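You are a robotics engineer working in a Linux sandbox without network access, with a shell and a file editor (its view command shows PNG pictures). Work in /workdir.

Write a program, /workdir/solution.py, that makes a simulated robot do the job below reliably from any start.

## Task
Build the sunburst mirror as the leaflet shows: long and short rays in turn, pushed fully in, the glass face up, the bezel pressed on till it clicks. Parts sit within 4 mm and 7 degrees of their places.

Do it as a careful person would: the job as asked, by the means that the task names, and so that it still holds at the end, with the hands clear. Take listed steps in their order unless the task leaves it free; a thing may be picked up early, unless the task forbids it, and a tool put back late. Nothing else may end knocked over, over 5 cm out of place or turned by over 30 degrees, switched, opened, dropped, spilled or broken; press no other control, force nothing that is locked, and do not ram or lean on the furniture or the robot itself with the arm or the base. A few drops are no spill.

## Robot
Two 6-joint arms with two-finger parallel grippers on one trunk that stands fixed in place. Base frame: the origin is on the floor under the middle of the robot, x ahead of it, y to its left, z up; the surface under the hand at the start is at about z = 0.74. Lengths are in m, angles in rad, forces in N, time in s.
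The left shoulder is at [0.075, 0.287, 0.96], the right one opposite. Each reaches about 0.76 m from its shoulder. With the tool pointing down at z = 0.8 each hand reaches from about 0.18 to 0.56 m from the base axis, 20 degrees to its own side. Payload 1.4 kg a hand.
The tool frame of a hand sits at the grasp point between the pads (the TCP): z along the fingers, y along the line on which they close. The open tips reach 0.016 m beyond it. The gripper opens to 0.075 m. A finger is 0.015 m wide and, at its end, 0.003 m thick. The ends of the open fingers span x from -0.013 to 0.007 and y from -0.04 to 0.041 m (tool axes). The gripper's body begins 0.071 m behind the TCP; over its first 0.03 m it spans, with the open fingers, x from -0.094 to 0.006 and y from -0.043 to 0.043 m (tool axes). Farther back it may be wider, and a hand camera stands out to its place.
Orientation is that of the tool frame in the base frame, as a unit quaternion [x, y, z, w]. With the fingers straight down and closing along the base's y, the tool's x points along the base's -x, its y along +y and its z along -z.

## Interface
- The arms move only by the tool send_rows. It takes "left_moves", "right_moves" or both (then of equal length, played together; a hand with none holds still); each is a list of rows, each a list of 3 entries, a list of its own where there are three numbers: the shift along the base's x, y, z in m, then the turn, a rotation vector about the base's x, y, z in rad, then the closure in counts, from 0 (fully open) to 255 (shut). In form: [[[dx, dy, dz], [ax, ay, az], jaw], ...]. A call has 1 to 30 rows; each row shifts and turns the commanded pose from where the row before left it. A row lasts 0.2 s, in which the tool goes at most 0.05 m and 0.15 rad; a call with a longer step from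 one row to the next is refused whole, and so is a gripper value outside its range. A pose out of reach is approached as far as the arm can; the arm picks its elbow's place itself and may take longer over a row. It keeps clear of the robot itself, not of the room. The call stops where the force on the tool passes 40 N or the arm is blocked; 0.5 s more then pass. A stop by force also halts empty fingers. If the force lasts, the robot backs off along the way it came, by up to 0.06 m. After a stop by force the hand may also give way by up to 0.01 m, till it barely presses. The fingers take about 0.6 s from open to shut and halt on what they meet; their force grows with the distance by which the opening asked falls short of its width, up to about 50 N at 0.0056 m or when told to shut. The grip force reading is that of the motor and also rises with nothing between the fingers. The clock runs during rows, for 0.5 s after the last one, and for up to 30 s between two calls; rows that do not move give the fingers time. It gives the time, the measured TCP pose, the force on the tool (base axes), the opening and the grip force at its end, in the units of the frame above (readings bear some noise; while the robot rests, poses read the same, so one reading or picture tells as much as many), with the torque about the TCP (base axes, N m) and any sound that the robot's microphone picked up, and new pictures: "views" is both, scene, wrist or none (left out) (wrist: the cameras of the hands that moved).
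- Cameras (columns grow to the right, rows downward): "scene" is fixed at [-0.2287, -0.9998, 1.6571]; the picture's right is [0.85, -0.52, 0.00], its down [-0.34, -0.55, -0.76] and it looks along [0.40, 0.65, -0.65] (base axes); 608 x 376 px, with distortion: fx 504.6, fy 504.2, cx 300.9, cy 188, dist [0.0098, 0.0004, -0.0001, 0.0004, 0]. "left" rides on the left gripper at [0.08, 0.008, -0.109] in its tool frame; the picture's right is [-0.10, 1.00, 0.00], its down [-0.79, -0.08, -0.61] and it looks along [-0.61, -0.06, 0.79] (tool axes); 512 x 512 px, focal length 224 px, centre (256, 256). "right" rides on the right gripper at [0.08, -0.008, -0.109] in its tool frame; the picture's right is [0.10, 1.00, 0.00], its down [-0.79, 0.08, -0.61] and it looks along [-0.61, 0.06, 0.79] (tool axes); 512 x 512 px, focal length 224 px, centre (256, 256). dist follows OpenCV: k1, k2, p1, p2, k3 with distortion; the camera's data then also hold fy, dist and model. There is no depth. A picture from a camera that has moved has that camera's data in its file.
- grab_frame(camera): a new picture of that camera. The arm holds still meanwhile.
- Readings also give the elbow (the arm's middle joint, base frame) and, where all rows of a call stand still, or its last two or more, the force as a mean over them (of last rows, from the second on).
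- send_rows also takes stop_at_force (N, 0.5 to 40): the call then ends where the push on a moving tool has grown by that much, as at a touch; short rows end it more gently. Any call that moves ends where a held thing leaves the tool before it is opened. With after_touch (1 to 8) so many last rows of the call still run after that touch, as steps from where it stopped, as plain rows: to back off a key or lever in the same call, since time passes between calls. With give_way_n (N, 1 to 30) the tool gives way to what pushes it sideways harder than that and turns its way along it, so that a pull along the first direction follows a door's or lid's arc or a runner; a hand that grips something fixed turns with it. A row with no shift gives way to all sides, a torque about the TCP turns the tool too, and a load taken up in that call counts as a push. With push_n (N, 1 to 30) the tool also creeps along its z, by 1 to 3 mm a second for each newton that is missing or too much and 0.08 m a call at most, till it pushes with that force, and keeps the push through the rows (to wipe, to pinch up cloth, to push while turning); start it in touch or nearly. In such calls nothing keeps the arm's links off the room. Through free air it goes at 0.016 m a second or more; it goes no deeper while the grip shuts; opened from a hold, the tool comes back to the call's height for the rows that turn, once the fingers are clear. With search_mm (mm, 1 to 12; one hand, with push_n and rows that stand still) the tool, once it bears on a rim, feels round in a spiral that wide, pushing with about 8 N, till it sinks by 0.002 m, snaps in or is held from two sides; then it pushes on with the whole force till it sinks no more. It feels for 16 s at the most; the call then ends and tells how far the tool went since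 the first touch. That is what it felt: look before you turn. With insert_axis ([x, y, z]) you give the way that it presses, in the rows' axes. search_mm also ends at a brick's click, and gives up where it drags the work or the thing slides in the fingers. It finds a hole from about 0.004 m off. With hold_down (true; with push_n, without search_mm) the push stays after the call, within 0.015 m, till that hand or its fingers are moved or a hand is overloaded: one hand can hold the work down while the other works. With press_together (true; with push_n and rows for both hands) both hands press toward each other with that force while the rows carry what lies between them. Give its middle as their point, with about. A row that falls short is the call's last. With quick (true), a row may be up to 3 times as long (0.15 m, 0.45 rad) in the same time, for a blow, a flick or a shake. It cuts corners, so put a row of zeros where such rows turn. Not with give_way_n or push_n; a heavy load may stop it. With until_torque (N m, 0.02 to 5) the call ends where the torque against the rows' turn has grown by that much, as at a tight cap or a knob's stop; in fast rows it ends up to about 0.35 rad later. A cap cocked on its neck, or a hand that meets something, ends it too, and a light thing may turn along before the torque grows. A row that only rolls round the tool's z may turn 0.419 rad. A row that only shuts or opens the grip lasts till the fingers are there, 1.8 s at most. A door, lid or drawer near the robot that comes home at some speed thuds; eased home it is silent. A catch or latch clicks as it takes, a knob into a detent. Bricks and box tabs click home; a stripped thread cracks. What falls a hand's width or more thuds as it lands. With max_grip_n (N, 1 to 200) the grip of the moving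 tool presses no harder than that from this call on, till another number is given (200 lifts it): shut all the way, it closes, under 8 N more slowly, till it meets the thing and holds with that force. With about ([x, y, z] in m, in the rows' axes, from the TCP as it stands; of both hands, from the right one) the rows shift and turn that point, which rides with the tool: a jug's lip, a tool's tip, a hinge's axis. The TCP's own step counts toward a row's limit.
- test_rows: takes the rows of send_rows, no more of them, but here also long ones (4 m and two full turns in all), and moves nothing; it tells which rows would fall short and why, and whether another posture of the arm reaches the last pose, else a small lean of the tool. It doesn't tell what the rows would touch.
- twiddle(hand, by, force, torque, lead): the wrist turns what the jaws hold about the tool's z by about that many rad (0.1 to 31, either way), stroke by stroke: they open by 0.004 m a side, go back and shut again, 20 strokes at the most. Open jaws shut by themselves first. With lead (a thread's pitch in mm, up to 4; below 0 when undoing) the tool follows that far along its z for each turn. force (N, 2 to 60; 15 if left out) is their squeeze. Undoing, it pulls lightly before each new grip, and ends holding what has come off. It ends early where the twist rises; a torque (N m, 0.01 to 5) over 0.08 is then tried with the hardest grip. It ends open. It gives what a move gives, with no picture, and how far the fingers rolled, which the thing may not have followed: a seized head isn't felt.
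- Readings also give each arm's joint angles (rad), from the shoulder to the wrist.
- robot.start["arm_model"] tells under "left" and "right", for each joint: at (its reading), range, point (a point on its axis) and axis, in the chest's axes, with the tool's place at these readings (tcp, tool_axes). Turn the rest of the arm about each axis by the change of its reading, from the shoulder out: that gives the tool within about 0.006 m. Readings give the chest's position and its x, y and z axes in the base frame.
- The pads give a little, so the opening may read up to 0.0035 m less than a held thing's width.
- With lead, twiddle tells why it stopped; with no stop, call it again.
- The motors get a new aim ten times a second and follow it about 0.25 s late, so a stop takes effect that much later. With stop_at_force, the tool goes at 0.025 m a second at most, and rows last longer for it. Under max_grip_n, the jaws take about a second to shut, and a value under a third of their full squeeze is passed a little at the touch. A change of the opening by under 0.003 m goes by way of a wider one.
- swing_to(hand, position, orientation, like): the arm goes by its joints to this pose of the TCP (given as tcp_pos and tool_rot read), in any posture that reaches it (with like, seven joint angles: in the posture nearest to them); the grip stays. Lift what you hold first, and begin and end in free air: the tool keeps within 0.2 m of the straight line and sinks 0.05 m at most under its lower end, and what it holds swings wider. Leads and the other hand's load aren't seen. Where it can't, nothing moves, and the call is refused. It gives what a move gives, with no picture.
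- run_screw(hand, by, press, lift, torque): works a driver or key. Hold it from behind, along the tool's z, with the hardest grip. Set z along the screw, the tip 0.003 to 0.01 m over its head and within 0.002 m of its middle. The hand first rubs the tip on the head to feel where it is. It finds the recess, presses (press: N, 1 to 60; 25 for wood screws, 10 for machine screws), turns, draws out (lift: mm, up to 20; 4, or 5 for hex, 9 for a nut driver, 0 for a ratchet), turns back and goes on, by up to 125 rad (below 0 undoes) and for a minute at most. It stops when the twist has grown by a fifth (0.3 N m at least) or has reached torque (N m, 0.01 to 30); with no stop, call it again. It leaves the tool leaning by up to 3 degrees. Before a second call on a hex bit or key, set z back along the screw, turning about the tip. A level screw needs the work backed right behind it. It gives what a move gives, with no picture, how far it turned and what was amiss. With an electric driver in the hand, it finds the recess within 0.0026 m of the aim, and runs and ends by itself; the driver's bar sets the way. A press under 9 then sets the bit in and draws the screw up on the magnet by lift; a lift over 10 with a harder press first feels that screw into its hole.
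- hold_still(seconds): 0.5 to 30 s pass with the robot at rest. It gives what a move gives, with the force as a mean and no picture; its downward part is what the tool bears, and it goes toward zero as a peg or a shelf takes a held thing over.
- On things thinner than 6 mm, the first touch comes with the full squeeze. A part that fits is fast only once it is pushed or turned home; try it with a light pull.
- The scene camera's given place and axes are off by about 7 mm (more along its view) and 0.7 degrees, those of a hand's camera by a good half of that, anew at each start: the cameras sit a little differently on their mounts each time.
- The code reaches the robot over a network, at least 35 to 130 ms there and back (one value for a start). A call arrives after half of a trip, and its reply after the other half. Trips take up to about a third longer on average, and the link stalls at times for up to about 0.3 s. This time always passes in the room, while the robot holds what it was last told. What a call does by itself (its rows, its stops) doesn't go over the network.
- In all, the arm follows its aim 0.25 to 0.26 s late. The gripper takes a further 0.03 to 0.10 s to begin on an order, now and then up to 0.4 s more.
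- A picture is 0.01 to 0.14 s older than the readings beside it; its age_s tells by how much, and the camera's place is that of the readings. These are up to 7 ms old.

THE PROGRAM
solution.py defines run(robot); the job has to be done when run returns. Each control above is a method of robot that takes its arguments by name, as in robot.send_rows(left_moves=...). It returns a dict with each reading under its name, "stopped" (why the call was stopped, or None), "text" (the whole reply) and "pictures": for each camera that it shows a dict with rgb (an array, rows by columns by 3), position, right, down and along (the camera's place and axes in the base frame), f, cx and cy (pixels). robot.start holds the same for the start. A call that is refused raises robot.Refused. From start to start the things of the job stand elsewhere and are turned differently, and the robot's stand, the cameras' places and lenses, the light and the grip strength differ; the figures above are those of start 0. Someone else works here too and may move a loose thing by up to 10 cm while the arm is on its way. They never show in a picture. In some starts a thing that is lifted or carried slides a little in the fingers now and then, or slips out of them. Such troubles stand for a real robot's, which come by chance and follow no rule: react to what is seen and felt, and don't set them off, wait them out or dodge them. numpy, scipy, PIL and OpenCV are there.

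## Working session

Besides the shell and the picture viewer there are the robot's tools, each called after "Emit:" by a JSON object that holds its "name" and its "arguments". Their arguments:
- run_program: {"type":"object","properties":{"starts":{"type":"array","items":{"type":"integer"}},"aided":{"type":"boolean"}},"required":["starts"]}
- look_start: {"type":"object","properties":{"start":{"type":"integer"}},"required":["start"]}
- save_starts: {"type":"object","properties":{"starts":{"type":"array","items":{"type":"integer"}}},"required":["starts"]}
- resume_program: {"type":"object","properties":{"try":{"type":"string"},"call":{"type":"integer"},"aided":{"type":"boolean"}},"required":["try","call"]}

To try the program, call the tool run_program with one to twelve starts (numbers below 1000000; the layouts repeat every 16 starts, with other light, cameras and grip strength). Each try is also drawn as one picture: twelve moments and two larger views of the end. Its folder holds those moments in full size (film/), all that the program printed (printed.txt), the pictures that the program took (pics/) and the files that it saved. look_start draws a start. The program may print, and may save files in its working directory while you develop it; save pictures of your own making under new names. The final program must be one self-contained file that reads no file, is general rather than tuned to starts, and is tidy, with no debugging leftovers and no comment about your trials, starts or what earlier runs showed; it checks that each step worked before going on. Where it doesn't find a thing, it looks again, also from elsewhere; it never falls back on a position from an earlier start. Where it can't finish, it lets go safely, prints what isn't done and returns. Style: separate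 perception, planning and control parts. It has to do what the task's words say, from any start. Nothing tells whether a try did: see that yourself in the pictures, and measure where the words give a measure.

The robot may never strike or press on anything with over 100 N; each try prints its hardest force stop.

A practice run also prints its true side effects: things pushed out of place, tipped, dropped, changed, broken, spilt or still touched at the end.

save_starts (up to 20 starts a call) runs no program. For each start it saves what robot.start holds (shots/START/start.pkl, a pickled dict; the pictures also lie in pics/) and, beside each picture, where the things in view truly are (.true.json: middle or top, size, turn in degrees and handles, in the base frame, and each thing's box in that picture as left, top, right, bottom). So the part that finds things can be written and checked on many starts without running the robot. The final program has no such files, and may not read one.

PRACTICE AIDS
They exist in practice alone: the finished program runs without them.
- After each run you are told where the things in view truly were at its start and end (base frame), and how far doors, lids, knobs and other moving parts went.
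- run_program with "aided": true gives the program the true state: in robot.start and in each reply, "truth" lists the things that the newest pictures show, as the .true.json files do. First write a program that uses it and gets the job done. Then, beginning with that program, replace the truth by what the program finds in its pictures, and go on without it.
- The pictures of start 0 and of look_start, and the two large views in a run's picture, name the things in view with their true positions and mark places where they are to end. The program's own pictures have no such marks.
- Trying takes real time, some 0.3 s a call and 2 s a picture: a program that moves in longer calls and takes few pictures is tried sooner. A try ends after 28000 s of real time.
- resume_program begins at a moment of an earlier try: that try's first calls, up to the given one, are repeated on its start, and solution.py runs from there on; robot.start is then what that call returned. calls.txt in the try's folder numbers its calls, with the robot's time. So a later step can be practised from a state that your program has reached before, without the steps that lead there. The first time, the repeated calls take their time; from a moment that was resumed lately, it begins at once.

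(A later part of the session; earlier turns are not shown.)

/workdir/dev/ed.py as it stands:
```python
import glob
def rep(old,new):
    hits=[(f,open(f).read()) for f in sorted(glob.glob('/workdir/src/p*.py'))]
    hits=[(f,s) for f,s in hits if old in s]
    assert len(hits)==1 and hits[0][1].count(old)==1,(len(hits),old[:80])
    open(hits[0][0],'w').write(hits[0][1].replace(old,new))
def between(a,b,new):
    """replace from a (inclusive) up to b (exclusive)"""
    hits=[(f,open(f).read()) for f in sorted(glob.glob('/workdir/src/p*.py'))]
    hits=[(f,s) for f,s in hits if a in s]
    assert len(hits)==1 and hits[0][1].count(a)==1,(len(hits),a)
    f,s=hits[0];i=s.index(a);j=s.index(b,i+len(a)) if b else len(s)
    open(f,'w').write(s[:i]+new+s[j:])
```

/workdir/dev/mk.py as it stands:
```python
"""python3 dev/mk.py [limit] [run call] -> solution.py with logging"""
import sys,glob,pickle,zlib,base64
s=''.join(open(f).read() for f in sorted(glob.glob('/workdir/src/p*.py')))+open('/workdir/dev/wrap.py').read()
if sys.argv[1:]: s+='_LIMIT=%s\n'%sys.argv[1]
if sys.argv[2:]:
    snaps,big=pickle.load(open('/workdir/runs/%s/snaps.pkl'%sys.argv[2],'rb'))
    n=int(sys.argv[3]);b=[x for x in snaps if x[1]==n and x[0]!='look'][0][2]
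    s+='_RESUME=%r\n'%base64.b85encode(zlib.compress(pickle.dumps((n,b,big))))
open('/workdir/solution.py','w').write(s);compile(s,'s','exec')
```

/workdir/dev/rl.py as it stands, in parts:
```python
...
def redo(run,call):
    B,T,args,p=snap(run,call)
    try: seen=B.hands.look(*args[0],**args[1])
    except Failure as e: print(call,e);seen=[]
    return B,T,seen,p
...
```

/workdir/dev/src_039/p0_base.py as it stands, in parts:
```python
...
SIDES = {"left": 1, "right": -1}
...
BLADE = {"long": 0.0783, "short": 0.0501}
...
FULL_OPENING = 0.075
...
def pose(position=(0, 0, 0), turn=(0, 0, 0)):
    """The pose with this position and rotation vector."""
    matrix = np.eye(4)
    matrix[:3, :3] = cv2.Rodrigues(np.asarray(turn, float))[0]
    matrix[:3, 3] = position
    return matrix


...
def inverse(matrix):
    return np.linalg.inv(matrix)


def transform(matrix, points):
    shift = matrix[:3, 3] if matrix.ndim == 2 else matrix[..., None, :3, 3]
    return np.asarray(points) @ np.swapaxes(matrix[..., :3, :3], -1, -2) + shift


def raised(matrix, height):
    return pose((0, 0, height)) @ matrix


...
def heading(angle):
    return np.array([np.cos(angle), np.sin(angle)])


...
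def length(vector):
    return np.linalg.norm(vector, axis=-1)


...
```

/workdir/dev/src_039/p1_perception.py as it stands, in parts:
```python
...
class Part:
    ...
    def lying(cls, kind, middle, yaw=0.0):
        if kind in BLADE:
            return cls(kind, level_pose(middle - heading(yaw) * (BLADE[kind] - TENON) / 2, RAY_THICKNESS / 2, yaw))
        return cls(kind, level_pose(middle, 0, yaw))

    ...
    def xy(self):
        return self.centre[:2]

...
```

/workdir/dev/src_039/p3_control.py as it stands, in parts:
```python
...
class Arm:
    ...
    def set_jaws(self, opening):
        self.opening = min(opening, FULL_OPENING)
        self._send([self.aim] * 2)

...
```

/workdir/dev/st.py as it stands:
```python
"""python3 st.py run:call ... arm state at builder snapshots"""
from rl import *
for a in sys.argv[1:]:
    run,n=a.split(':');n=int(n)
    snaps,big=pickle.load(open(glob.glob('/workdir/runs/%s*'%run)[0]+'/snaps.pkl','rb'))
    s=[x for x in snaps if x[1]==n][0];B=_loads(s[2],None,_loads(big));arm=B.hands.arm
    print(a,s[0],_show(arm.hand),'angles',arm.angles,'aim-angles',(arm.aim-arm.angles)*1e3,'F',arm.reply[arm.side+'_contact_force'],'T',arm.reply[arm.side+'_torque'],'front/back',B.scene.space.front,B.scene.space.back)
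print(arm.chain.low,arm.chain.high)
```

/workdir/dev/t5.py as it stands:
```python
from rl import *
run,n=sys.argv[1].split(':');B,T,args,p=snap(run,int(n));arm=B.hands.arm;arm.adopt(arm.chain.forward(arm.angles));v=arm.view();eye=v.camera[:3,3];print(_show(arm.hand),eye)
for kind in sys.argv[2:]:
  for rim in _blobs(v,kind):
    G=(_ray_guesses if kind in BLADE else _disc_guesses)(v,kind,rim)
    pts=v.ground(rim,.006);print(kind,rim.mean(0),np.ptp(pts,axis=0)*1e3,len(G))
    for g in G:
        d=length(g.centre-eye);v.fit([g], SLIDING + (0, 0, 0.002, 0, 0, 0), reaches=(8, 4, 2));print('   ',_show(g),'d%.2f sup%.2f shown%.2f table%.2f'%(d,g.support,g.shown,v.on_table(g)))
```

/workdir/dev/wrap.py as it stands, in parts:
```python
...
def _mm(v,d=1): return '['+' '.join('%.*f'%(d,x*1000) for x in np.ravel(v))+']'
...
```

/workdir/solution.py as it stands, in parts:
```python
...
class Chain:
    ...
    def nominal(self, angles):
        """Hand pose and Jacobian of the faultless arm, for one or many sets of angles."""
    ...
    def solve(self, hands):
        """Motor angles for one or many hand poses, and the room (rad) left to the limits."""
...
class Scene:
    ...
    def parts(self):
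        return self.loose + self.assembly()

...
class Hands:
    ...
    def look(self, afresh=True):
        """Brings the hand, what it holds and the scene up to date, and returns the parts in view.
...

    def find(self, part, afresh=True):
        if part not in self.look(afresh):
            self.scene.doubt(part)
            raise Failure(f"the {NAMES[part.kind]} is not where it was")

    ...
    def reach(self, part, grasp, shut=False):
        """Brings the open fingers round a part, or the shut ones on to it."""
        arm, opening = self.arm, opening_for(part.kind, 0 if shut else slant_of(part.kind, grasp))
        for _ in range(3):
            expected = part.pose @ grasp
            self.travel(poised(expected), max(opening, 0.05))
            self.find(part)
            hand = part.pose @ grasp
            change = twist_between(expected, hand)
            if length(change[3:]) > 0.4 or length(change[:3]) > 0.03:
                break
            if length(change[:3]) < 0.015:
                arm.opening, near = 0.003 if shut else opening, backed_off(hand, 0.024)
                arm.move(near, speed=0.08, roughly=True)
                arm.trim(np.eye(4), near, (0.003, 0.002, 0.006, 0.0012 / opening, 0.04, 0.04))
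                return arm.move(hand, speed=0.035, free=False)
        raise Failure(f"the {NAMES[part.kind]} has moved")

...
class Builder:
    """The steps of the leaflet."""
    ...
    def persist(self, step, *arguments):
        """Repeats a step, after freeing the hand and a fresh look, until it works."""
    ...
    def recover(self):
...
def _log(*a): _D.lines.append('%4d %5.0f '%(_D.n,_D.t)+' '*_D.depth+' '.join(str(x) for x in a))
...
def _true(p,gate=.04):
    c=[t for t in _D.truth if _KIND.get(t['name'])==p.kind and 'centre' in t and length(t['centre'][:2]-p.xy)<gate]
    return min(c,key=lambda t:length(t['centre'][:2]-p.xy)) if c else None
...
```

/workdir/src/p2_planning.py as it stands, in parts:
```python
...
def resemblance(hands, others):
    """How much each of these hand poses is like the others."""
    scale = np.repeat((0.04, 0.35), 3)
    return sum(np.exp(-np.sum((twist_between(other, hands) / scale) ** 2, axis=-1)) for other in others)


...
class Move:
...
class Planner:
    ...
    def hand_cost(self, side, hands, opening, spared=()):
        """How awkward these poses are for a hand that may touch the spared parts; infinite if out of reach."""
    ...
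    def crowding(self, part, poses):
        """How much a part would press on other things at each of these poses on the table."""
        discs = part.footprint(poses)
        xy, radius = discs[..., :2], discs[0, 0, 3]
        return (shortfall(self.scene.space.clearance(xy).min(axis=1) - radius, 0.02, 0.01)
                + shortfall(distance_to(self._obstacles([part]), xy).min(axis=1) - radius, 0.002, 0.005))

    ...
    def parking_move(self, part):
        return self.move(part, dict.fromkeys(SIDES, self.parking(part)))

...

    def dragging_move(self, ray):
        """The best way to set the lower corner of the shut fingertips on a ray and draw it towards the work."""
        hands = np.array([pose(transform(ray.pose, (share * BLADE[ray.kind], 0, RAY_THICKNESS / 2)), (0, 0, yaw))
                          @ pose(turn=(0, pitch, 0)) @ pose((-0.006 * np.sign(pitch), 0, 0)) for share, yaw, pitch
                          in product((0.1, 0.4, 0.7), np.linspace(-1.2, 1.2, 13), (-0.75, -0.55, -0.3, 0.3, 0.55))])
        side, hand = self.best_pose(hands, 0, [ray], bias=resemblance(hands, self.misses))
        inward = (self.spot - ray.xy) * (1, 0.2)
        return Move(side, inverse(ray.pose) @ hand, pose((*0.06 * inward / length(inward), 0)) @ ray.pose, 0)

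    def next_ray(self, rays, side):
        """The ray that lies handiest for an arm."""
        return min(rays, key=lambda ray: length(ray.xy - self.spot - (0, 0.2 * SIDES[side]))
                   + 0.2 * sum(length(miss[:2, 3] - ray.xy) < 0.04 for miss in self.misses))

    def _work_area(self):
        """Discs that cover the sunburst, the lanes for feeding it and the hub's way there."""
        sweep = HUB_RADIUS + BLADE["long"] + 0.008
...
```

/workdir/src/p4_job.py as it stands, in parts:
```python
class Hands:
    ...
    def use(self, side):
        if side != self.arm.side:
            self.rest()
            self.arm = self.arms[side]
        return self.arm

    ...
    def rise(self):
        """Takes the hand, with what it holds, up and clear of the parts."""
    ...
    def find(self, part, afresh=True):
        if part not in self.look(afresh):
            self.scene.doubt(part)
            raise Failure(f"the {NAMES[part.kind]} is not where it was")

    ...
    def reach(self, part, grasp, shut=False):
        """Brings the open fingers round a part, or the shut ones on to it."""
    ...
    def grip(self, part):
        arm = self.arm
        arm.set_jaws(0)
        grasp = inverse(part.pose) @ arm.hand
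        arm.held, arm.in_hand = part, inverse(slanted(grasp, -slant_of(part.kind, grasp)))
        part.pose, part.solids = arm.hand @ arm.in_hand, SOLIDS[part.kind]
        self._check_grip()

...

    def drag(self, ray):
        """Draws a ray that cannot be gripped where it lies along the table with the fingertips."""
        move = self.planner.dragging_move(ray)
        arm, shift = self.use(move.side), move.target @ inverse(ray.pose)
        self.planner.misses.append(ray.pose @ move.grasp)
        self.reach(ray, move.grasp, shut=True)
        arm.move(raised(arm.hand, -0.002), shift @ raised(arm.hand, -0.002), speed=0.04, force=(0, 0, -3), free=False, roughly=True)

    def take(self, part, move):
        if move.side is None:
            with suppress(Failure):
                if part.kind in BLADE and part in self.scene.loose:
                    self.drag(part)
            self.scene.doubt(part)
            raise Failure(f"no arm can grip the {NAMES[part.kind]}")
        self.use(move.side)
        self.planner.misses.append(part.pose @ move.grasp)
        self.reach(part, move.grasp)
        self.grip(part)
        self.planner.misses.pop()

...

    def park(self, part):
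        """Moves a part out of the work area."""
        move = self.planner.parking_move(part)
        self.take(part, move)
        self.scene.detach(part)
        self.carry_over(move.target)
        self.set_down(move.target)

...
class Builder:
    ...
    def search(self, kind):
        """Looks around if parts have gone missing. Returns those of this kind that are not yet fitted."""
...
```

Emit:
{"name": "run_program", "arguments": {"starts": [121,117,124], "aided": true}}

```text
start 121: the program ran to its end; ended at 220 s after 106 calls; force stops 0; side effects: none; picture: runs/041_start121/film.png
truly, at the start (base frame, m): mirror hub middle [0.397, -0.019, 0.752], turned 14.0 degrees; long gold ray middle [0.276, 0.002, 0.746], turned 98.0 degrees; short teal ray middle [0.376, -0.425, 0.746], turned -76.0 degrees; long gold ray middle [0.193, -0.026, 0.746], turned -76.0 degrees; short teal ray middle [0.24, -0.15, 0.746], turned 143.0 degrees; long gold ray middle [0.199, 0.335, 0.746], turned 27.0 degrees; short teal ray middle [0.28, -0.28, 0.746], turned -79.0 degrees; long gold ray middle [0.432, 0.451, 0.746], turned 33.0 degrees; short teal ray middle [0.397, -0.191, 0.746], turned -27.0 degrees; long gold ray middle [0.26, 0.145, 0.746], turned -5.0 degrees; short teal ray middle [0.546, -0.328, 0.746], turned 144.0 degrees; long gold ray middle [0.422, 0.204, 0.746], turned 124.0 degrees; short teal ray middle [0.333, -0.244, 0.746], turned -82.0 degrees; round mirror middle [0.333, 0.261, 0.747], turned -172.0 degrees; gold bezel middle [0.281, -0.436, 0.752], turned -118.0 degrees; leaflet middle [0.559, -0.005, 0.887], turned -92.0 degrees
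truly, at the end (base frame, m): mirror hub middle [0.326, -0.005, 0.752], turned -2.0 degrees; long gold ray middle [0.4, -0.282, 0.746], turned 54.0 degrees; short teal ray middle [0.376, -0.425, 0.746], turned -76.0 degrees; long gold ray middle [0.156, -0.086, 0.746], turned -54.0 degrees; short teal ray middle [0.24, -0.15, 0.746], turned 143.0 degrees; long gold ray middle [0.199, 0.335, 0.746], turned 27.0 degrees; short teal ray middle [0.28, -0.28, 0.746], turned -79.0 degrees; long gold ray middle [0.432, 0.451, 0.746], turned 33.0 degrees; short teal ray middle [0.42, -0.203, 0.746], turned 18.0 degrees; long gold ray middle [0.308, 0.196, 0.746], turned -4.0 degrees; short teal ray middle [0.546, -0.328, 0.746], turned 144.0 degrees; long gold ray middle [0.422, 0.204, 0.746], turned 124.0 degrees; short teal ray middle [0.333, -0.244, 0.746], turned -82.0 degrees; round mirror middle [0.333, 0.261, 0.747], turned -172.0 degrees; gold bezel middle [0.281, -0.436, 0.752], turned -118.0 degrees; stopper pack middle [0.235, 0.51, 0.75], turned -95.0 degrees
limit
real [169.  44.] calls 106 failures 2

start 117: the program ran to its end; ended at 239 s after 106 calls; force stops 0; side effects: none; picture: runs/041_start117/film.png
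truly, at the start (base frame, m): mirror hub middle [0.53, 0.081, 0.752], turned -1.0 degrees; long gold ray middle [0.31, 0.406, 0.746], turned -86.0 degrees; short teal ray middle [0.435, -0.029, 0.746], turned -171.0 degrees; long gold ray middle [0.295, 0.305, 0.746], turned 10.0 degrees; short teal ray middle [0.381, 0.041, 0.746], turned -119.0 degrees; long gold ray middle [0.48, 0.212, 0.746], turned -51.0 degrees; short teal ray middle [0.59, -0.305, 0.746], turned -179.0 degrees; long gold ray middle [0.41, 0.374, 0.746], turned -78.0 degrees; short teal ray middle [0.413, -0.115, 0.746], turned -9.0 degrees; long gold ray middle [0.52, -0.138, 0.746], turned -64.0 degrees; short teal ray middle [0.458, -0.351, 0.746], turned 112.0 degrees; long gold ray middle [0.301, 0.082, 0.746], turned -52.0 degrees; short teal ray middle [0.682, -0.286, 0.746], turned 165.0 degrees; round mirror middle [0.519, 0.345, 0.747], turned -86.0 degrees; gold bezel middle [0.353, -0.362, 0.752], turned -153.0 degrees; stopper pack middle [0.335, 0.56, 0.75], turned -95.0 degrees
truly, at the end (base frame, m): mirror hub middle [0.53, 0.081, 0.752], turned -1.0 degrees; short teal ray middle [0.436, -0.027, 0.746], turned -175.0 degrees; long gold ray middle [0.295, 0.305, 0.746], turned 10.0 degrees; short teal ray middle [0.388, 0.039, 0.746], turned -112.0 degrees; long gold ray middle [0.48, 0.212, 0.746], turned -51.0 degrees; short teal ray middle [0.59, -0.305, 0.746], turned -179.0 degrees; long gold ray middle [0.41, 0.374, 0.746], turned -78.0 degrees; short teal ray middle [0.377, -0.037, 0.746], turned -1.0 degrees; long gold ray middle [0.467, -0.199, 0.746], turned 29.0 degrees; long gold ray middle [0.343, 0.197, 0.746], turned -8.0 degrees; short teal ray middle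 [0.682, -0.286, 0.746], turned 165.0 degrees; round mirror middle [0.519, 0.345, 0.747], turned -86.0 degrees; gold bezel middle [0.353, -0.362, 0.752], turned -153.0 degrees; leaflet middle [0.684, 0.026, 0.887], turned -91.0 degrees; stopper pack middle [0.335, 0.56, 0.75], turned -95.0 degrees; brown mailer right inner wall middle [0.38, 0.681, 0.741], turned to -0.0 degrees (shut 90.0, open 0.0)
truly, parts that move: brown mailer right inner wall turns from 90 (shut) to 0 (open) degrees: -0 at the start, -0 to -0 on the way, -0 at the end
limit
real [181.  49.] calls 106 failures 6

start 124: the program ran to its end; ended at 228 s after 106 calls; force stops 0; side effects: none; picture: runs/041_start124/film.png
truly, at the start (base frame, m): mirror hub middle [0.548, 0.107, 0.752], turned 152.0 degrees; long gold ray middle [0.435, 0.271, 0.746], turned 38.0 degrees; short teal ray middle [0.407, 0.071, 0.746], turned 64.0 degrees; long gold ray middle [0.561, 0.234, 0.746], turned 20.0 degrees; short teal ray middle [0.404, -0.299, 0.746], turned 88.0 degrees; long gold ray middle [0.436, 0.411, 0.746], turned -71.0 degrees; short teal ray middle [0.343, 0.091, 0.746], turned 86.0 degrees; long gold ray middle [0.492, 0.564, 0.746], turned 79.0 degrees; short teal ray middle [0.655, -0.201, 0.746], turned 85.0 degrees; long gold ray middle [0.571, 0.362, 0.746], turned 143.0 degrees; short teal ray middle [0.48, -0.099, 0.746], turned -82.0 degrees; long gold ray middle [0.393, 0.554, 0.746], turned 48.0 degrees; short teal ray middle [0.576, -0.029, 0.746], turned -171.0 degrees; round mirror middle [0.565, 0.528, 0.747], turned -150.0 degrees; gold bezel middle [0.506, -0.235, 0.752], turned 0.0 degrees; oak table top middle [0.45, -0.5, 0.796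], turned -90.0 degrees
truly, at the end (base frame, m): mirror hub middle [0.548, 0.107, 0.752], turned 152.0 degrees; long gold ray middle [0.435, 0.271, 0.746], turned 38.0 degrees; short teal ray middle [0.411, 0.07, 0.746], turned 67.0 degrees; long gold ray middle [0.561, 0.234, 0.746], turned 20.0 degrees; short teal ray middle [0.404, -0.299, 0.746], turned 88.0 degrees; long gold ray middle [0.436, 0.411, 0.746], turned -71.0 degrees; short teal ray middle [0.394, 0.083, 0.746], turned 83.0 degrees; long gold ray middle [0.492, 0.564, 0.746], turned 79.0 degrees; short teal ray middle [0.655, -0.201, 0.746], turned 85.0 degrees; short teal ray middle [0.388, -0.055, 0.746], turned -84.0 degrees; long gold ray middle [0.393, 0.554, 0.746], turned 48.0 degrees; short teal ray middle [0.395, -0.198, 0.746], turned -171.0 degrees; gold bezel middle [0.506, -0.235, 0.752], turned 0.0 degrees; oak table top middle [0.45, -0.5, 0.796], turned -90.0 degrees; leaflet middle [0.73, 0.147, 0.887], turned -90.0 degrees
limit
real [157.  61.] calls 106 failures 4
```

```bash
cd /workdir; for s in 121 117 124; do echo == $s; grep "drag\|BEFORE\|AFTER\|FAIL\|take\|STOP" runs/041_start$s/log.txt | cut -c1-150; done
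```

```text
== 121
  30    72    take short@[397 -187]/-26 right c0.6 [18 0 -3][  0   0 -24] ->[406 -205]/19
  43    98    take long@[254 149]/-4 left c0.7 [18 0 -3][ 0  0 24] ->[271 202]/-4
  56   123    take long@[185 -23]/-75 right c4.9 [38 0 -2][ 40 -10  24] ->[312 -347]/15
  60   133      FAILURE the long ray is not where it was w=51.0
  62   135    take long@[270 7]/99 right c1.3 [18 0 -4][0 0 0] ->[383 -303]/54
  73   160    take long@[175 -88]/-76 right c8.8 [25 0 -2][ 40 -20  24] ->[455 -276]/-121
  80   174     FAILURE the long ray is not in the fingers as it should be w=0.0
  94   198     take hub@[396 -17]/14 right c0.1 [0 0 17][90  0  0] ->[320 0]/-2
 103   214   take long@[401 -281]/54 right c0.3 [18 0 -4][0 0 0] ->[368 -88]/-62
== 117
  32    82    take short@[413 -115]/-11 right c0.4 [18 0 -4][0 0 0] ->[391 -197]/-11
  32    82     drag short@[413 -115]/-11
  38    97      BEFORE (array([ 0.413, -0.115,  0.746]), -9.0, 0) [440 -114 758][ 24   0 -43]
  40   101      AFTER (array([ 0.369, -0.09 ,  0.746]), -3.0, 0) [388 -89 755][ 24   0 -43] [2.7, 0.9, -0.7]
  40   101     FAILURE no arm can grip the short ray w=3.2
  43   106    take long@[521 -137]/-64 right c0.7 [18 0 -4][  0   0 -12] ->[459 -213]/26
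  43   106     drag long@[521 -137]/-64
  49   121      BEFORE (array([ 0.52 , -0.138,  0.746]), -64.0, 0) [516 -122 760][-46   0 -43]
  51   126      AFTER (array([ 0.472, -0.126,  0.746]), -60.0, 0) [465 -109 760][-45   0 -44] [4.0, -3.3, -0.1]
  51   126     FAILURE no arm can grip the long ray w=3.8
  54   130    take long@[472 -126]/-61 right c0.4 [18 0 -4][0 0 0] ->[440 -214]/29
  66   157    take short@[367 -91]/-3 right c0.5 [18 0 -4][0 0 0] ->[290 -179]/-3
  66   157     drag short@[367 -91]/-3
  71   167      BEFORE (array([ 0.369, -0.09 ,  0.746]), -3.0, 0) [366 -97 755][34  0 17]
  73   171      AFTER (array([ 0.377, -0.037,  0.746]), -1.0, 0) [376 -44 755][34  0 16] [-6.2, -6.2, 3.7]
  73   171     FAILURE no arm can grip the short ray w=3.8
  76   176    take long@[296 82]/-52 left c0.5 [18 0 -4][0 0 0] ->[297 203]/-7
  76   176     drag long@[296 82]/-52
  82   190      BEFORE (array([0.301, 0.082, 0.746]), -52.0, 0) [281 106 758][-46   0  17]
  84   194      AFTER (array([0.346, 0.074, 0.746]), -53.0, 0) [332 96 756][-46  -1  19] [-5.6, 2.4, 5.2]
  84   194     FAILURE no arm can grip the long ray w=2.6
  87   199    take long@[343 79]/-53 left c0.5 [18 0 -4][0 0 0] ->[317 204]/-8
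  98   220    take short@[432 -24]/8 right c0.9 [9 0 -4][0 0 0] ->[351 -202]/8
  98   220     drag short@[432 -24]/8
 101   226       FAILURE the short ray is not where it was w=49.9
 101   226     FAILURE no arm can grip the short ray w=49.9
 103   229    take short@[436 -24]/-175 right c1.1 [18 0 -4][180   0   0] ->[379 -199]/-175
 103   229     drag short@[436 -24]/-175
== 124
  30    72    take short@[579 -27]/-170 right c1.9 [18 0 -3][180   0 -35] ->[414 -198]/-170
  30    72     drag short@[579 -27]/-170
  34    80      BEFORE (array([ 0.576, -0.029,  0.746]), -171.0, 0) [578 -30 757][-35   0 -43]
  36    84      AFTER (array([ 0.527, -0.024,  0.746]), -171.0, 0) [524 -25 756][-34   1 -44] [3.3, -1.5, 0.4]
  36    84     FAILURE no arm can grip the short ray w=1.9
  39    89    take short@[483 -100]/-83 right c0.7 [18 0 -4][0 0 0] ->[386 -202]/7
  39    89     drag short@[483 -100]/-83
  44   102      BEFORE (array([ 0.48 , -0.099,  0.746]), -82.0, 0) [488 -118 756][ 23   0 -43]
  46   106      AFTER (array([ 0.43 , -0.089,  0.746]), -90.0, 0) [433 -104 756][ 22   0 -44] [3.7, 0.9, 0.7]
  46   106     FAILURE no arm can grip the short ray w=1.9
  49   111    take short@[531 -23]/-171 right c1.6 [18 0 -3][180   0 -24] ->[414 -198]/-171
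  60   134    take short@[344 92]/89 left c0.8 [18 0 -4][180   0   0] ->[375 200]/179
  60   134     drag short@[344 92]/89
  65   145      BEFORE (array([0.343, 0.091, 0.746]), 86.0, 0) [350 119 758][ 54   0 -43]
  67   149      AFTER (array([0.395, 0.084, 0.746]), 83.0, 1) [404 107 756][ 55   1 -44] [-3.5, -2.8, 4.4]
  67   149     FAILURE no arm can grip the short ray w=2.8
  95   206    take short@[433 -90]/-90 right c1.3 [18 0 -4][180   0   0] ->[335 -245]/-90
  95   206     drag short@[433 -90]/-90
  99   214      BEFORE (array([ 0.429, -0.089,  0.746]), -90.0, 0) [434 -82 758][-46   0 -43]
 101   219      AFTER (array([ 0.389, -0.055,  0.746]), -85.0, 0) [390 -44 756][-46   0 -44] [3.5, -1.8, 0.4]
 101   219     FAILURE no arm can grip the short ray w=1.9
 104   223    take short@[398 84]/82 left c9.7 [25 0 -2][180  20 -24] ->[409 198]/172
```

```bash
cd /workdir; W=150 dev/l 041 121:73:96 | head -24; python3 - <<'E'
import glob,re,collections
# outcome of first grasp by cost / shape
R=collections.defaultdict(lambda:[0,0]);C=collections.defaultdict(lambda:[0,0])
for f in sorted(glob.glob('/workdir/runs/03[789]*/log.txt')+glob.glob('/workdir/runs/04*/log.txt')):
    L=open(f).read().split('\n')
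    for i,l in enumerate(L):
        m=re.search(r'take (long|short)@\S+ \S+ \w+ c([\d.]+) \[.*?\]\[\s*(-?\d+)\s+(-?\d+)\s+(-?\d+)\]',l)
        if not m: continue
        j=i+1
        while j<len(L) and not re.search('FAILURE|set_down|push_in|INJECT|drag',L[j]): j+=1
        if j==len(L) or re.search('INJECT|drag|where it was|has moved|w=1[0-3]\.',L[j]): continue
        bad='FAILURE' in L[j]; sl=abs((int(m[3])+90)%180-90)
        R[(sl,abs(int(m[4])),int(m[5]))][bad]+=1; C[min(int(float(m[2])),10)][bad]+=1
print({k:tuple(v) for k,v in sorted(R.items())});print({k:tuple(v) for k,v in sorted(C.items())})
E
```

```text
== 121
73 park long@[175 -88]/-76
73 take long@[175 -88]/-76 right c8.8 [25 0 -2][ 40 -20 24] ->[455 -276]/-121
76 look r z48.2 off(0.0 -0.0 0.0) w51.0 n2
78 trim x1 [0.9 0.3 0.2] [0.1 0.1 -0.0]
80 FAILURE the long ray is not in the fingers as it should be w=0.0
80 let_go
84 look r z101.5 off(0.0 -0.0 0.0) w75.0 n1 PARTS14 hubmove[-4.6 0.2]/0.3 err[-6 6]/0.7
84 look_around
86 look r z143.7 off(2.4 -0.1 -0.2) w75.0 n4 PARTS14
88 look r z128.9 off(0.5 -0.1 -0.2) w75.0 n3 PARTS14
90 look r z120.1 off(1.0 0.2 -0.3) w75.0 n3 PARTS14 hubmove[5.1 -1.6]/-0.2 err[-1 5]/0.5
92 look r z114.9 off(-2.0 -0.3 -0.2) w75.0 n2 PARTS14 hubmove[-0.7 -2.0]/-0.5 err[-1 3]/-0.0
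94 look r z139.8 off(-2.3 -0.3 -0.2) w75.0 n3 hubmove[0.1 -0.4]/0.1 err[-1 2]/0.1
94 slide_hub -0.281 right
94 take hub@[396 -17]/14 right c0.1 [0 0 17][90 0 0] ->[320 0]/-2
96 look r z67.7 off(-3.2 -0.2 -0.2) w75.0 n0 hubmove[-0.6 1.5]/0.4 err[-2 4]/0.6
{(0, 0, -35): (13, 0), (0, 0, -24): (43, 1), (0, 0, -12): (47, 0), (0, 0, 0): (415, 5), (0, 0, 12): (44, 0), (0, 0, 24): (12, 0), (0, 10, -35): (5, 0), (0, 10, -24): (6, 0), (0, 10, -12): (5, 0), (0, 10, 0): (13, 1), (0, 10, 12): (6, 0), (0, 20, -24): (1, 1), (0, 20, 0): (7, 0), (0, 20, 24): (1, 0), (20, 0, 0): (1, 0), (20, 0, 24): (1, 0), (20, 10, -35): (1, 0), (20, 10, 12): (1, 0), (20, 10, 24): (3, 0), (40, 0, -35): (1, 0), (40, 0, -12): (3, 0), (40, 0, 0): (2, 0), (40, 10, 24): (0, 1), (40, 20, 24): (0, 1)}
{0: (489, 3), 1: (96, 3), 2: (19, 1), 3: (14, 0), 4: (5, 0), 5: (5, 0), 6: (2, 0), 7: (0, 1), 8: (0, 1), 10: (1, 1)}<stdin>:11: SyntaxWarning: invalid escape sequence '\.'
```

```bash
cd /workdir/dev; cat > e4.py <<'E'
from ed import *
between("    def dragging_move(self, ray):","    def next_ray(",'''    def dragging_move(self, ray):
        """The best way to set a corner of the shut fingertips on a ray and draw it to where it is easier
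        to grip. The cost includes that of parking it from there."""
        start, top = ray.pose, ray.solids[0][:, 2].max()
        hands = np.array([pose(transform(start, (share * BLADE[ray.kind], 0, top)), (0, 0, yaw))
                          @ pose(turn=(0, pitch, 0)) @ pose((-0.006 * np.sign(pitch), 0, 0)) for share, yaw, pitch
                          in product((0.1, 0.4, 0.7), np.linspace(-1.2, 1.2, 13), (-0.75, -0.55, -0.3, 0.3, 0.55))])
        costs = {side: self.hand_cost(side, hands, 0, [ray]) + resemblance(hands, self.misses) for side in SIDES}
        side = min(costs, key=lambda side: costs[side].min())
        targets = np.array([pose((*0.06 * heading(angle), 0)) @ start for angle in np.arange(16) * np.pi / 8])
        ray.pose = target = targets[np.argmin(self.crowding(ray, targets) + self.crowding(ray, (start + targets) / 2)
                                              + 40 * length((targets[:, :2, 3] - self.spot) * (1, 0.3)))]
        later, ray.pose = min(self.parking_move(ray).cost, 1000), start
        return Move(side, inverse(start) @ hands[costs[side].argmin()], target, costs[side].min() + later + 1)

''')
rep("""            with suppress(Failure):
                if part.kind in BLADE and part in self.scene.loose:
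                    self.drag(part)
""","")
between("    def drag(self, ray):","    def take(","")
rep('''    def park(self, part):
        """Moves a part out of the work area."""
        move = self.planner.parking_move(part)
''','''    def drag(self, ray, move):
        """Draws a ray along the table with the fingertips."""
        arm, shift = self.use(move.side), move.target @ inverse(ray.pose)
        self.planner.misses.append(ray.pose @ move.grasp)
        self.reach(ray, move.grasp, shut=True)
        pressing = raised(arm.hand, -0.002)
        arm.move(pressing, shift @ pressing, speed=0.04, force=(0, 0, -3), free=False, roughly=True)
        ray.pose = pose((*(arm.hand - pressing)[:2, 3], 0)) @ ray.pose
        self.rise()
        arm.set_jaws(FULL_OPENING)
        self.find(ray)
        self.planner.misses.pop()

    def park(self, part):
        """Moves a part out of the work area. A ray that is hard to grip where it lies is only dragged nearer."""
        move = self.planner.parking_move(part)
        dragging = self.planner.dragging_move(part) if part.kind in BLADE and move.cost > 4 else move
        if dragging.cost < move.cost:
            return self.drag(part, dragging)
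''')
E
python3 e4.py; cat > nf.py <<'E'
from rl import *
B,T,seen,p=redo('041_start121',60);P=B.planner;S=B.scene
ray=min(S.loose,key=lambda p:p.xy[0])
S.loose=[q for q in S.loose if q is ray or q.xy[0]>.22]
for y,yaw in ((.02,-79),(-.088,-76),(-.2,-97),(.27,87),(.39,-107),(0,13)):
    out=[]
    for x in (.14,.15,.16,.17,.18,.19,.2):
        ray.pose=Part.lying('long',np.array([x,y]),np.radians(yaw)).pose;d=P.dragging_move(ray);out.append('%.0f/%.0f%s'%(P.parking_move(ray).cost,d.cost,_mm((d.target-ray.pose)[:2,3],0)))
    print(y,yaw,*out)
E
python3 nf.py
```

```text
0.02 -79 inf/inf[60 0] inf/11[60 0] inf/7[60 0] 10/4[60 0] 6/7[60 0] 5/22[60 0] 4/24[55 -23]
-0.088 -76 inf/inf[55 23] inf/inf[55 23] inf/7[55 23] 10/5[42 42] 7/4[42 42] 5/3[55 23] 4/3[55 23]
-0.2 -97 inf/inf[60 0] inf/inf[60 0] inf/8[55 -23] inf/5[55 -23] 6/3[55 -23] 4/2[55 -23] 4/2[42 -42]
0.27 87 inf/inf[60 0] inf/inf[60 0] inf/8[55 -23] inf/7[55 -23] 8/4[55 -23] 5/2[60 0] 4/2[60 0]
0.39 -107 inf/inf[55 -23] inf/17[55 -23] 21/9[55 -23] 15/8[55 -23] 8/5[55 -23] 8/3[55 -23] 5/2[55 -23]
0 13 inf/5[60 0] 5/3[60 0] 4/3[55 -23] 4/3[42 -42] 3/4[23 55] 2/3[23 -55] 2/3[23 -55]
```

```bash
cd /workdir; python3 dev/mk.py 125; cat >> solution.py <<'E'
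def _shove():
    fit=Builder.fit_rays
    def fit2(self):
        hands=self.hands
        for k in range(2):
            ray=sorted([p for p in self.scene.loose if p.kind in BLADE and abs(np.sin(p.yaw))>.8],key=lambda p:p.xy[0])[0]
            if ray.xy[0]>.3: break
            side='left' if ray.xy[1]>0 else 'right'
            hand=pose(transform(ray.pose,(.35*BLADE[ray.kind],0,.006)))@pose(turn=(0,.5,0))@pose((-.006,0,0))
            ch=hands.arms[side].chain; bias=(hand-ch.nominal(ch.solve(hand)[0])[0])[0,3]
            with suppress(Failure): hands.drag(ray,Move(side,inverse(ray.pose)@hand,pose((.166+bias-ray.xy[0],0,0))@ray.pose,0))
            t=_true(ray); _log('SHOVED',t and (t['centre'],t['yaw']))
            self.recover()
            def out():
                r=min(self.scene.loose,key=lambda p:p.xy[0])
                if r.xy[0]<.25: hands.park(r)
            self.persist(out); self.persist(out)
        fit(self)
    Builder.fit_rays=fit2
_shove()
E
```

```text
(no output)
```

Emit:
{"name": "run_program", "arguments": {"starts": [121,118,113], "aided": true}}

```text
start 121: the program ran to its end; ended at 264 s after 126 calls; force stops 0; side effects: none; picture: runs/042_start121/film.png
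truly, at the start (base frame, m): mirror hub middle [0.397, -0.019, 0.752], turned 14.0 degrees; long gold ray middle [0.276, 0.002, 0.746], turned 98.0 degrees; short teal ray middle [0.376, -0.425, 0.746], turned -76.0 degrees; long gold ray middle [0.193, -0.026, 0.746], turned -76.0 degrees; short teal ray middle [0.24, -0.15, 0.746], turned 143.0 degrees; long gold ray middle [0.199, 0.335, 0.746], turned 27.0 degrees; short teal ray middle [0.28, -0.28, 0.746], turned -79.0 degrees; long gold ray middle [0.432, 0.451, 0.746], turned 33.0 degrees; short teal ray middle [0.397, -0.191, 0.746], turned -27.0 degrees; long gold ray middle [0.26, 0.145, 0.746], turned -5.0 degrees; short teal ray middle [0.546, -0.328, 0.746], turned 144.0 degrees; long gold ray middle [0.422, 0.204, 0.746], turned 124.0 degrees; short teal ray middle [0.333, -0.244, 0.746], turned -82.0 degrees; round mirror middle [0.333, 0.261, 0.747], turned -172.0 degrees; gold bezel middle [0.281, -0.436, 0.752], turned -118.0 degrees; leaflet middle [0.559, -0.005, 0.887], turned -92.0 degrees
truly, at the end (base frame, m): mirror hub middle [0.397, -0.019, 0.752], turned 14.0 degrees; long gold ray middle [0.276, 0.002, 0.746], turned 98.0 degrees; short teal ray middle [0.376, -0.425, 0.746], turned -76.0 degrees; short teal ray middle [0.24, -0.15, 0.746], turned 143.0 degrees; long gold ray middle [0.199, 0.335, 0.746], turned 27.0 degrees; short teal ray middle [0.28, -0.28, 0.746], turned -79.0 degrees; long gold ray middle [0.432, 0.451, 0.746], turned 33.0 degrees; short teal ray middle [0.397, -0.191, 0.746], turned -27.0 degrees; long gold ray middle [0.26, 0.145, 0.746], turned -5.0 degrees; short teal ray middle [0.546, -0.328, 0.746], turned 144.0 degrees; long gold ray middle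 [0.422, 0.204, 0.746], turned 124.0 degrees; short teal ray middle [0.333, -0.244, 0.746], turned -82.0 degrees; round mirror middle [0.333, 0.261, 0.747], turned -172.0 degrees; gold bezel middle [0.281, -0.436, 0.752], turned -118.0 degrees; oak table top middle [0.3, -0.65, 0.796], turned -90.0 degrees; stopper pack middle [0.235, 0.51, 0.75], turned -95.0 degrees
limit
real [154.  73.] calls 126 failures 7

start 118: the program ran to its end; ended at 277 s after 126 calls; force stops 0; side effects: sb ray11 is still touched; picture: runs/042_start118/film.png
truly, at the start (base frame, m): mirror hub middle [0.317, 0.079, 0.752], turned -179.0 degrees; long gold ray middle [0.33, 0.374, 0.746], turned 47.0 degrees; short teal ray middle [0.232, -0.157, 0.746], turned -97.0 degrees; long gold ray middle [0.446, 0.141, 0.746], turned 87.0 degrees; short teal ray middle [0.409, 0.028, 0.746], turned 86.0 degrees; long gold ray middle [0.266, 0.218, 0.746], turned 9.0 degrees; short teal ray middle [0.255, -0.06, 0.746], turned 13.0 degrees; long gold ray middle [0.436, 0.283, 0.746], turned -122.0 degrees; short teal ray middle [0.453, -0.061, 0.746], turned 50.0 degrees; long gold ray middle [0.396, 0.499, 0.746], turned 130.0 degrees; short teal ray middle [0.312, -0.13, 0.746], turned -27.0 degrees; long gold ray middle [0.508, 0.044, 0.746], turned 66.0 degrees; short teal ray middle [0.594, -0.209, 0.746], turned 76.0 degrees; round mirror middle [0.45, 0.382, 0.747], turned 165.0 degrees; gold bezel middle [0.436, -0.213, 0.752], turned -106.0 degrees; oak table top middle [0.35, -0.55, 0.796], turned -90.0 degrees
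truly, at the end (base frame, m): mirror hub middle [0.317, 0.079, 0.752], turned -179.0 degrees; long gold ray middle [0.33, 0.374, 0.746], turned 47.0 degrees; long gold ray middle [0.446, 0.141, 0.746], turned 87.0 degrees; short teal ray middle [0.409, 0.028, 0.746], turned 86.0 degrees; long gold ray middle [0.266, 0.218, 0.746], turned 9.0 degrees; short teal ray middle [0.255, -0.06, 0.746], turned 13.0 degrees; long gold ray middle [0.436, 0.283, 0.746], turned -122.0 degrees; short teal ray middle [0.453, -0.061, 0.746], turned 50.0 degrees; long gold ray middle [0.396, 0.499, 0.746], turned 130.0 degrees; short teal ray middle [0.295, -0.179, 0.746], turned -28.0 degrees; long gold ray middle [0.469, 0.043, 0.793], turned 67.0 degrees; short teal ray middle [0.594, -0.209, 0.746], turned 76.0 degrees; round mirror middle [0.45, 0.382, 0.747], turned 165.0 degrees; gold bezel middle [0.456, -0.235, 0.752], turned -102.0 degrees; leaflet middle [0.629, 0.08, 0.887], turned -90.0 degrees; oak table top middle [0.35, -0.55, 0.796], turned -90.0 degrees
limit
real [213.  65.] calls 126 failures 1

start 113: the program ran to its end; ended at 273 s after 126 calls; force stops 0; side effects: sb ray11 on the floor; picture: runs/042_start113/film.png
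truly, at the start (base frame, m): mirror hub middle [0.365, 0.022, 0.752], turned 61.0 degrees; long gold ray middle [0.363, 0.47, 0.746], turned 130.0 degrees; short teal ray middle [0.436, -0.127, 0.746], turned 54.0 degrees; long gold ray middle [0.32, 0.217, 0.746], turned -87.0 degrees; short teal ray middle [0.379, -0.203, 0.746], turned -154.0 degrees; long gold ray middle [0.266, 0.256, 0.746], turned 87.0 degrees; short teal ray middle [0.326, -0.11, 0.746], turned 5.0 degrees; long gold ray middle [0.427, 0.575, 0.746], turned -153.0 degrees; short teal ray middle [0.286, -0.306, 0.746], turned 125.0 degrees; long gold ray middle [0.242, 0.101, 0.746], turned 97.0 degrees; short teal ray middle [0.25, -0.209, 0.746], turned -59.0 degrees; long gold ray middle [0.258, 0.453, 0.746], turned 68.0 degrees; short teal ray middle [0.506, 0.059, 0.746], turned -28.0 degrees; round mirror middle [0.465, 0.226, 0.747], turned -114.0 degrees; gold bezel middle [0.569, -0.325, 0.752], turned 33.0 degrees; leaflet middle [0.632, 0.099, 0.887], turned -91.0 degrees
truly, at the end (base frame, m): mirror hub middle [0.365, 0.022, 0.752], turned 61.0 degrees; long gold ray middle [0.363, 0.47, 0.746], turned 130.0 degrees; short teal ray middle [0.436, -0.127, 0.746], turned 54.0 degrees; long gold ray middle [0.32, 0.217, 0.746], turned -87.0 degrees; short teal ray middle [0.379, -0.203, 0.746], turned -154.0 degrees; long gold ray middle [0.266, 0.256, 0.746], turned 87.0 degrees; short teal ray middle [0.326, -0.11, 0.746], turned 5.0 degrees; long gold ray middle [0.427, 0.575, 0.746], turned -153.0 degrees; short teal ray middle [0.286, -0.306, 0.746], turned 125.0 degrees; long gold ray middle [0.165, 0.056, 0.054], turned 94.0 degrees; short teal ray middle [0.293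, -0.196, 0.746], turned 31.0 degrees; short teal ray middle [0.506, 0.059, 0.746], turned -28.0 degrees; round mirror middle [0.465, 0.226, 0.747], turned -114.0 degrees; gold bezel middle [0.569, -0.325, 0.752], turned 33.0 degrees; oak table top middle [0.35, -0.55, 0.796], turned -90.0 degrees; leaflet middle [0.632, 0.099, 0.887], turned -91.0 degrees
limit
real [200.  71.] calls 126 failures 2
```

```bash
cd /workdir; for s in 121 118 113; do echo == $s; grep "drag\|SHOV\|FAIL\|take\|STOP\|around" runs/042_start$s/log.txt | cut -c1-130; grep -c swing runs/042_start$s/calls.txt; done
```

```text
== 121
  30    72  drag long@[187 -22]/-75 right c0.0 [26 -5 9][75  0 29] ->[149 6]/-75
  39    91   FAILURE the long ray is not where it was w=74.8
  39    91  SHOVED ([0.16, -0.023, 0.746], -76.0)
  41    94   look_around
  51   113   drag long@[154 -23]/-75 right c7.4 [53 -5 9][63  0 32] ->[207 5]/-75
  53   119     FAILURE the long ray is not where it was w=49.8
  55   122   look_around
  65   140   drag long@[154 -23]/-75 right c8.4 [54 -5 9][75  0 32] ->[207 5]/-75
  67   147     FAILURE the long ray is not where it was w=49.8
  69   149   look_around
  79   168   drag long@[155 -23]/-75 right c8.8 [56 -5 9][98  0 32] ->[207 5]/-75
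  81   173     FAILURE the long ray is not where it was w=49.8
  83   176   look_around
  93   195   drag long@[155 -23]/-75 right c9.2 [53 -5 9][64  0 32] ->[207 5]/-75
  95   201     FAILURE the long ray is not where it was w=49.8
  97   204   look_around
 107   222   drag long@[154 -23]/-75 right c10.0 [56 -5 9][98  0 32] ->[207 5]/-75
 109   228     FAILURE the long ray is not where it was w=49.8
 111   231   look_around
 121   250   drag long@[155 -23]/-75 right c9.8 [52 -4 9][52  0 32] ->[208 4]/-75
 123   257     FAILURE the long ray is not where it was w=49.8
 125   260   look_around
0
== 118
  31    74  drag short@[228 -160]/-94 right c0.0 [18 -5 9][94  0 29] ->[165 -145]/-94
  39    92   FAILURE the short ray is not where it was w=74.9
  39    92  SHOVED ([0.14, -0.143, 0.054], -81.0)
  41    94   look_around
  95   214    take bezel@[435 -216]/0 right c0.1 [-13 33 16][15  0  0] ->[450 -240]/0
 106   234    take short@[305 -131]/-27 right c0.3 [18 0 -4][0 0 0] ->[277 -173]/-27
 118   255    take long@[506 44]/66 left c2.5 [18 0 -3][180  10   0] ->[360 213]/111
0
== 113
  31    72  drag long@[243 99]/97 left c0.0 [28 5 9][-97   0  29] ->[167 71]/97
  40    92   FAILURE the long ray is not where it was w=74.6
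  40    92  SHOVED None
  42    94   look_around
  96   214   take short@[247 -215]/-59 right c0.5 [18 0 -4][ 0  0 12] ->[278 -208]/31
 108   239  drag long@[257 457]/68 left c0.0 [25 5 9][-68   0  29] ->[156 430]/68
 118   260   FAILURE the long ray is not where it was w=74.6
 118   260  SHOVED ([0.157, 0.448, 0.006], -133.0)
 120   262   look_around
0
```

```bash
cd /workdir/dev; python3 rl.py 042_start121 3 1 0,0,512,330 39 53 81 39m 53m 81m; for c in 39 53 81; do python3 t5.py 042_start121:$c long | head -7; done
```

```text
[171 -18 793][ 0  1 29] [ 0.16 -0.03  0.94]
long [427.69 303.89] [40.19 28.42] 0
long [239.3  219.36] [13.39 66.41] 0
[182 -55 803][-12  -1  32] [ 0.18 -0.06  0.95]
long [474.16 272.21] [90.43 38.6 ] 4
    long@[251 149]/175 d0.31 sup0.71 shown0.87 table0.97
    long@[251 148]/175 d0.31 sup0.71 shown0.86 table0.98
    long@[251 150]/-6 d0.31 sup0.84 shown0.87 table0.98
    long@[251 148]/-5 d0.31 sup0.83 shown0.87 table0.98
long [279.  205.2] [18.22 79.82] 4
[186 -40 805][23  0 31] [ 0.19 -0.05  0.96]
long [229.29 319.57] [11.6  20.76] 0
long [416.76 303.03] [ 51.08 137.31] 4
    long@[161 148]/96 d0.29 sup0.31 shown1.00 table1.00
    long@[170 106]/105 d0.29 sup0.16 shown0.98 table1.00
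    long@[162 140]/-83 d0.29 sup0.28 shown1.00 table1.00
    long@[164 137]/-78 d0.29 sup0.17 shown1.00 table1.00
```

View /workdir/dev/m.jpg

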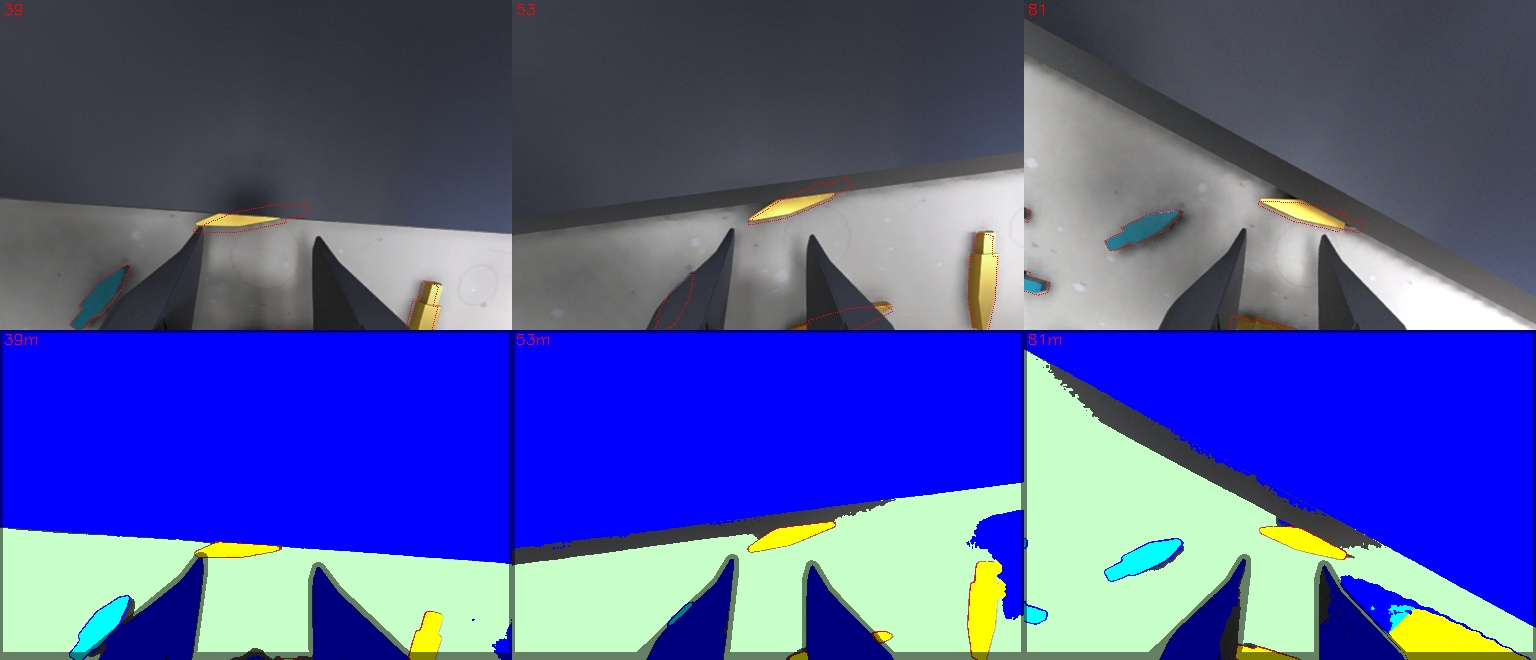

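```bash
cd /workdir/dev; cat > e5.py <<'E'
from ed import *
rep("""            self.find(part)
            hand = part.pose @ grasp
""","""            self.find(part, plainly=not shut)
            hand = part.pose @ grasp
""")
rep("""    def find(self, part, afresh=True):
        if part not in self.look(afresh):
""","""    def find(self, part, afresh=True, plainly=True):
        \"\"\"Looks and makes sure that a part is there: seen plainly, or at least not seen to be gone.\"\"\"
        seen = self.look(afresh)
        if part not in (seen if plainly else self.scene.parts()):
""")
E
python3 e5.py; cd ..; sed -n '/^def _shove/,$p' solution.py > dev/shove.py; sed -i 's/for k in range(2):/for k in range(3):/; s/if ray.xy\[0\]>.3: break/if ray.xy[0]>.3 or self.scene.space.back>.55: break/' dev/shove.py; python3 dev/mk.py 150; cat dev/shove.py >> solution.py; cd dev; python3 st.py 042_start121:51 | head -1 | sed 's/.*front/front/'
```

```text
front/back 0.12 0.5
```

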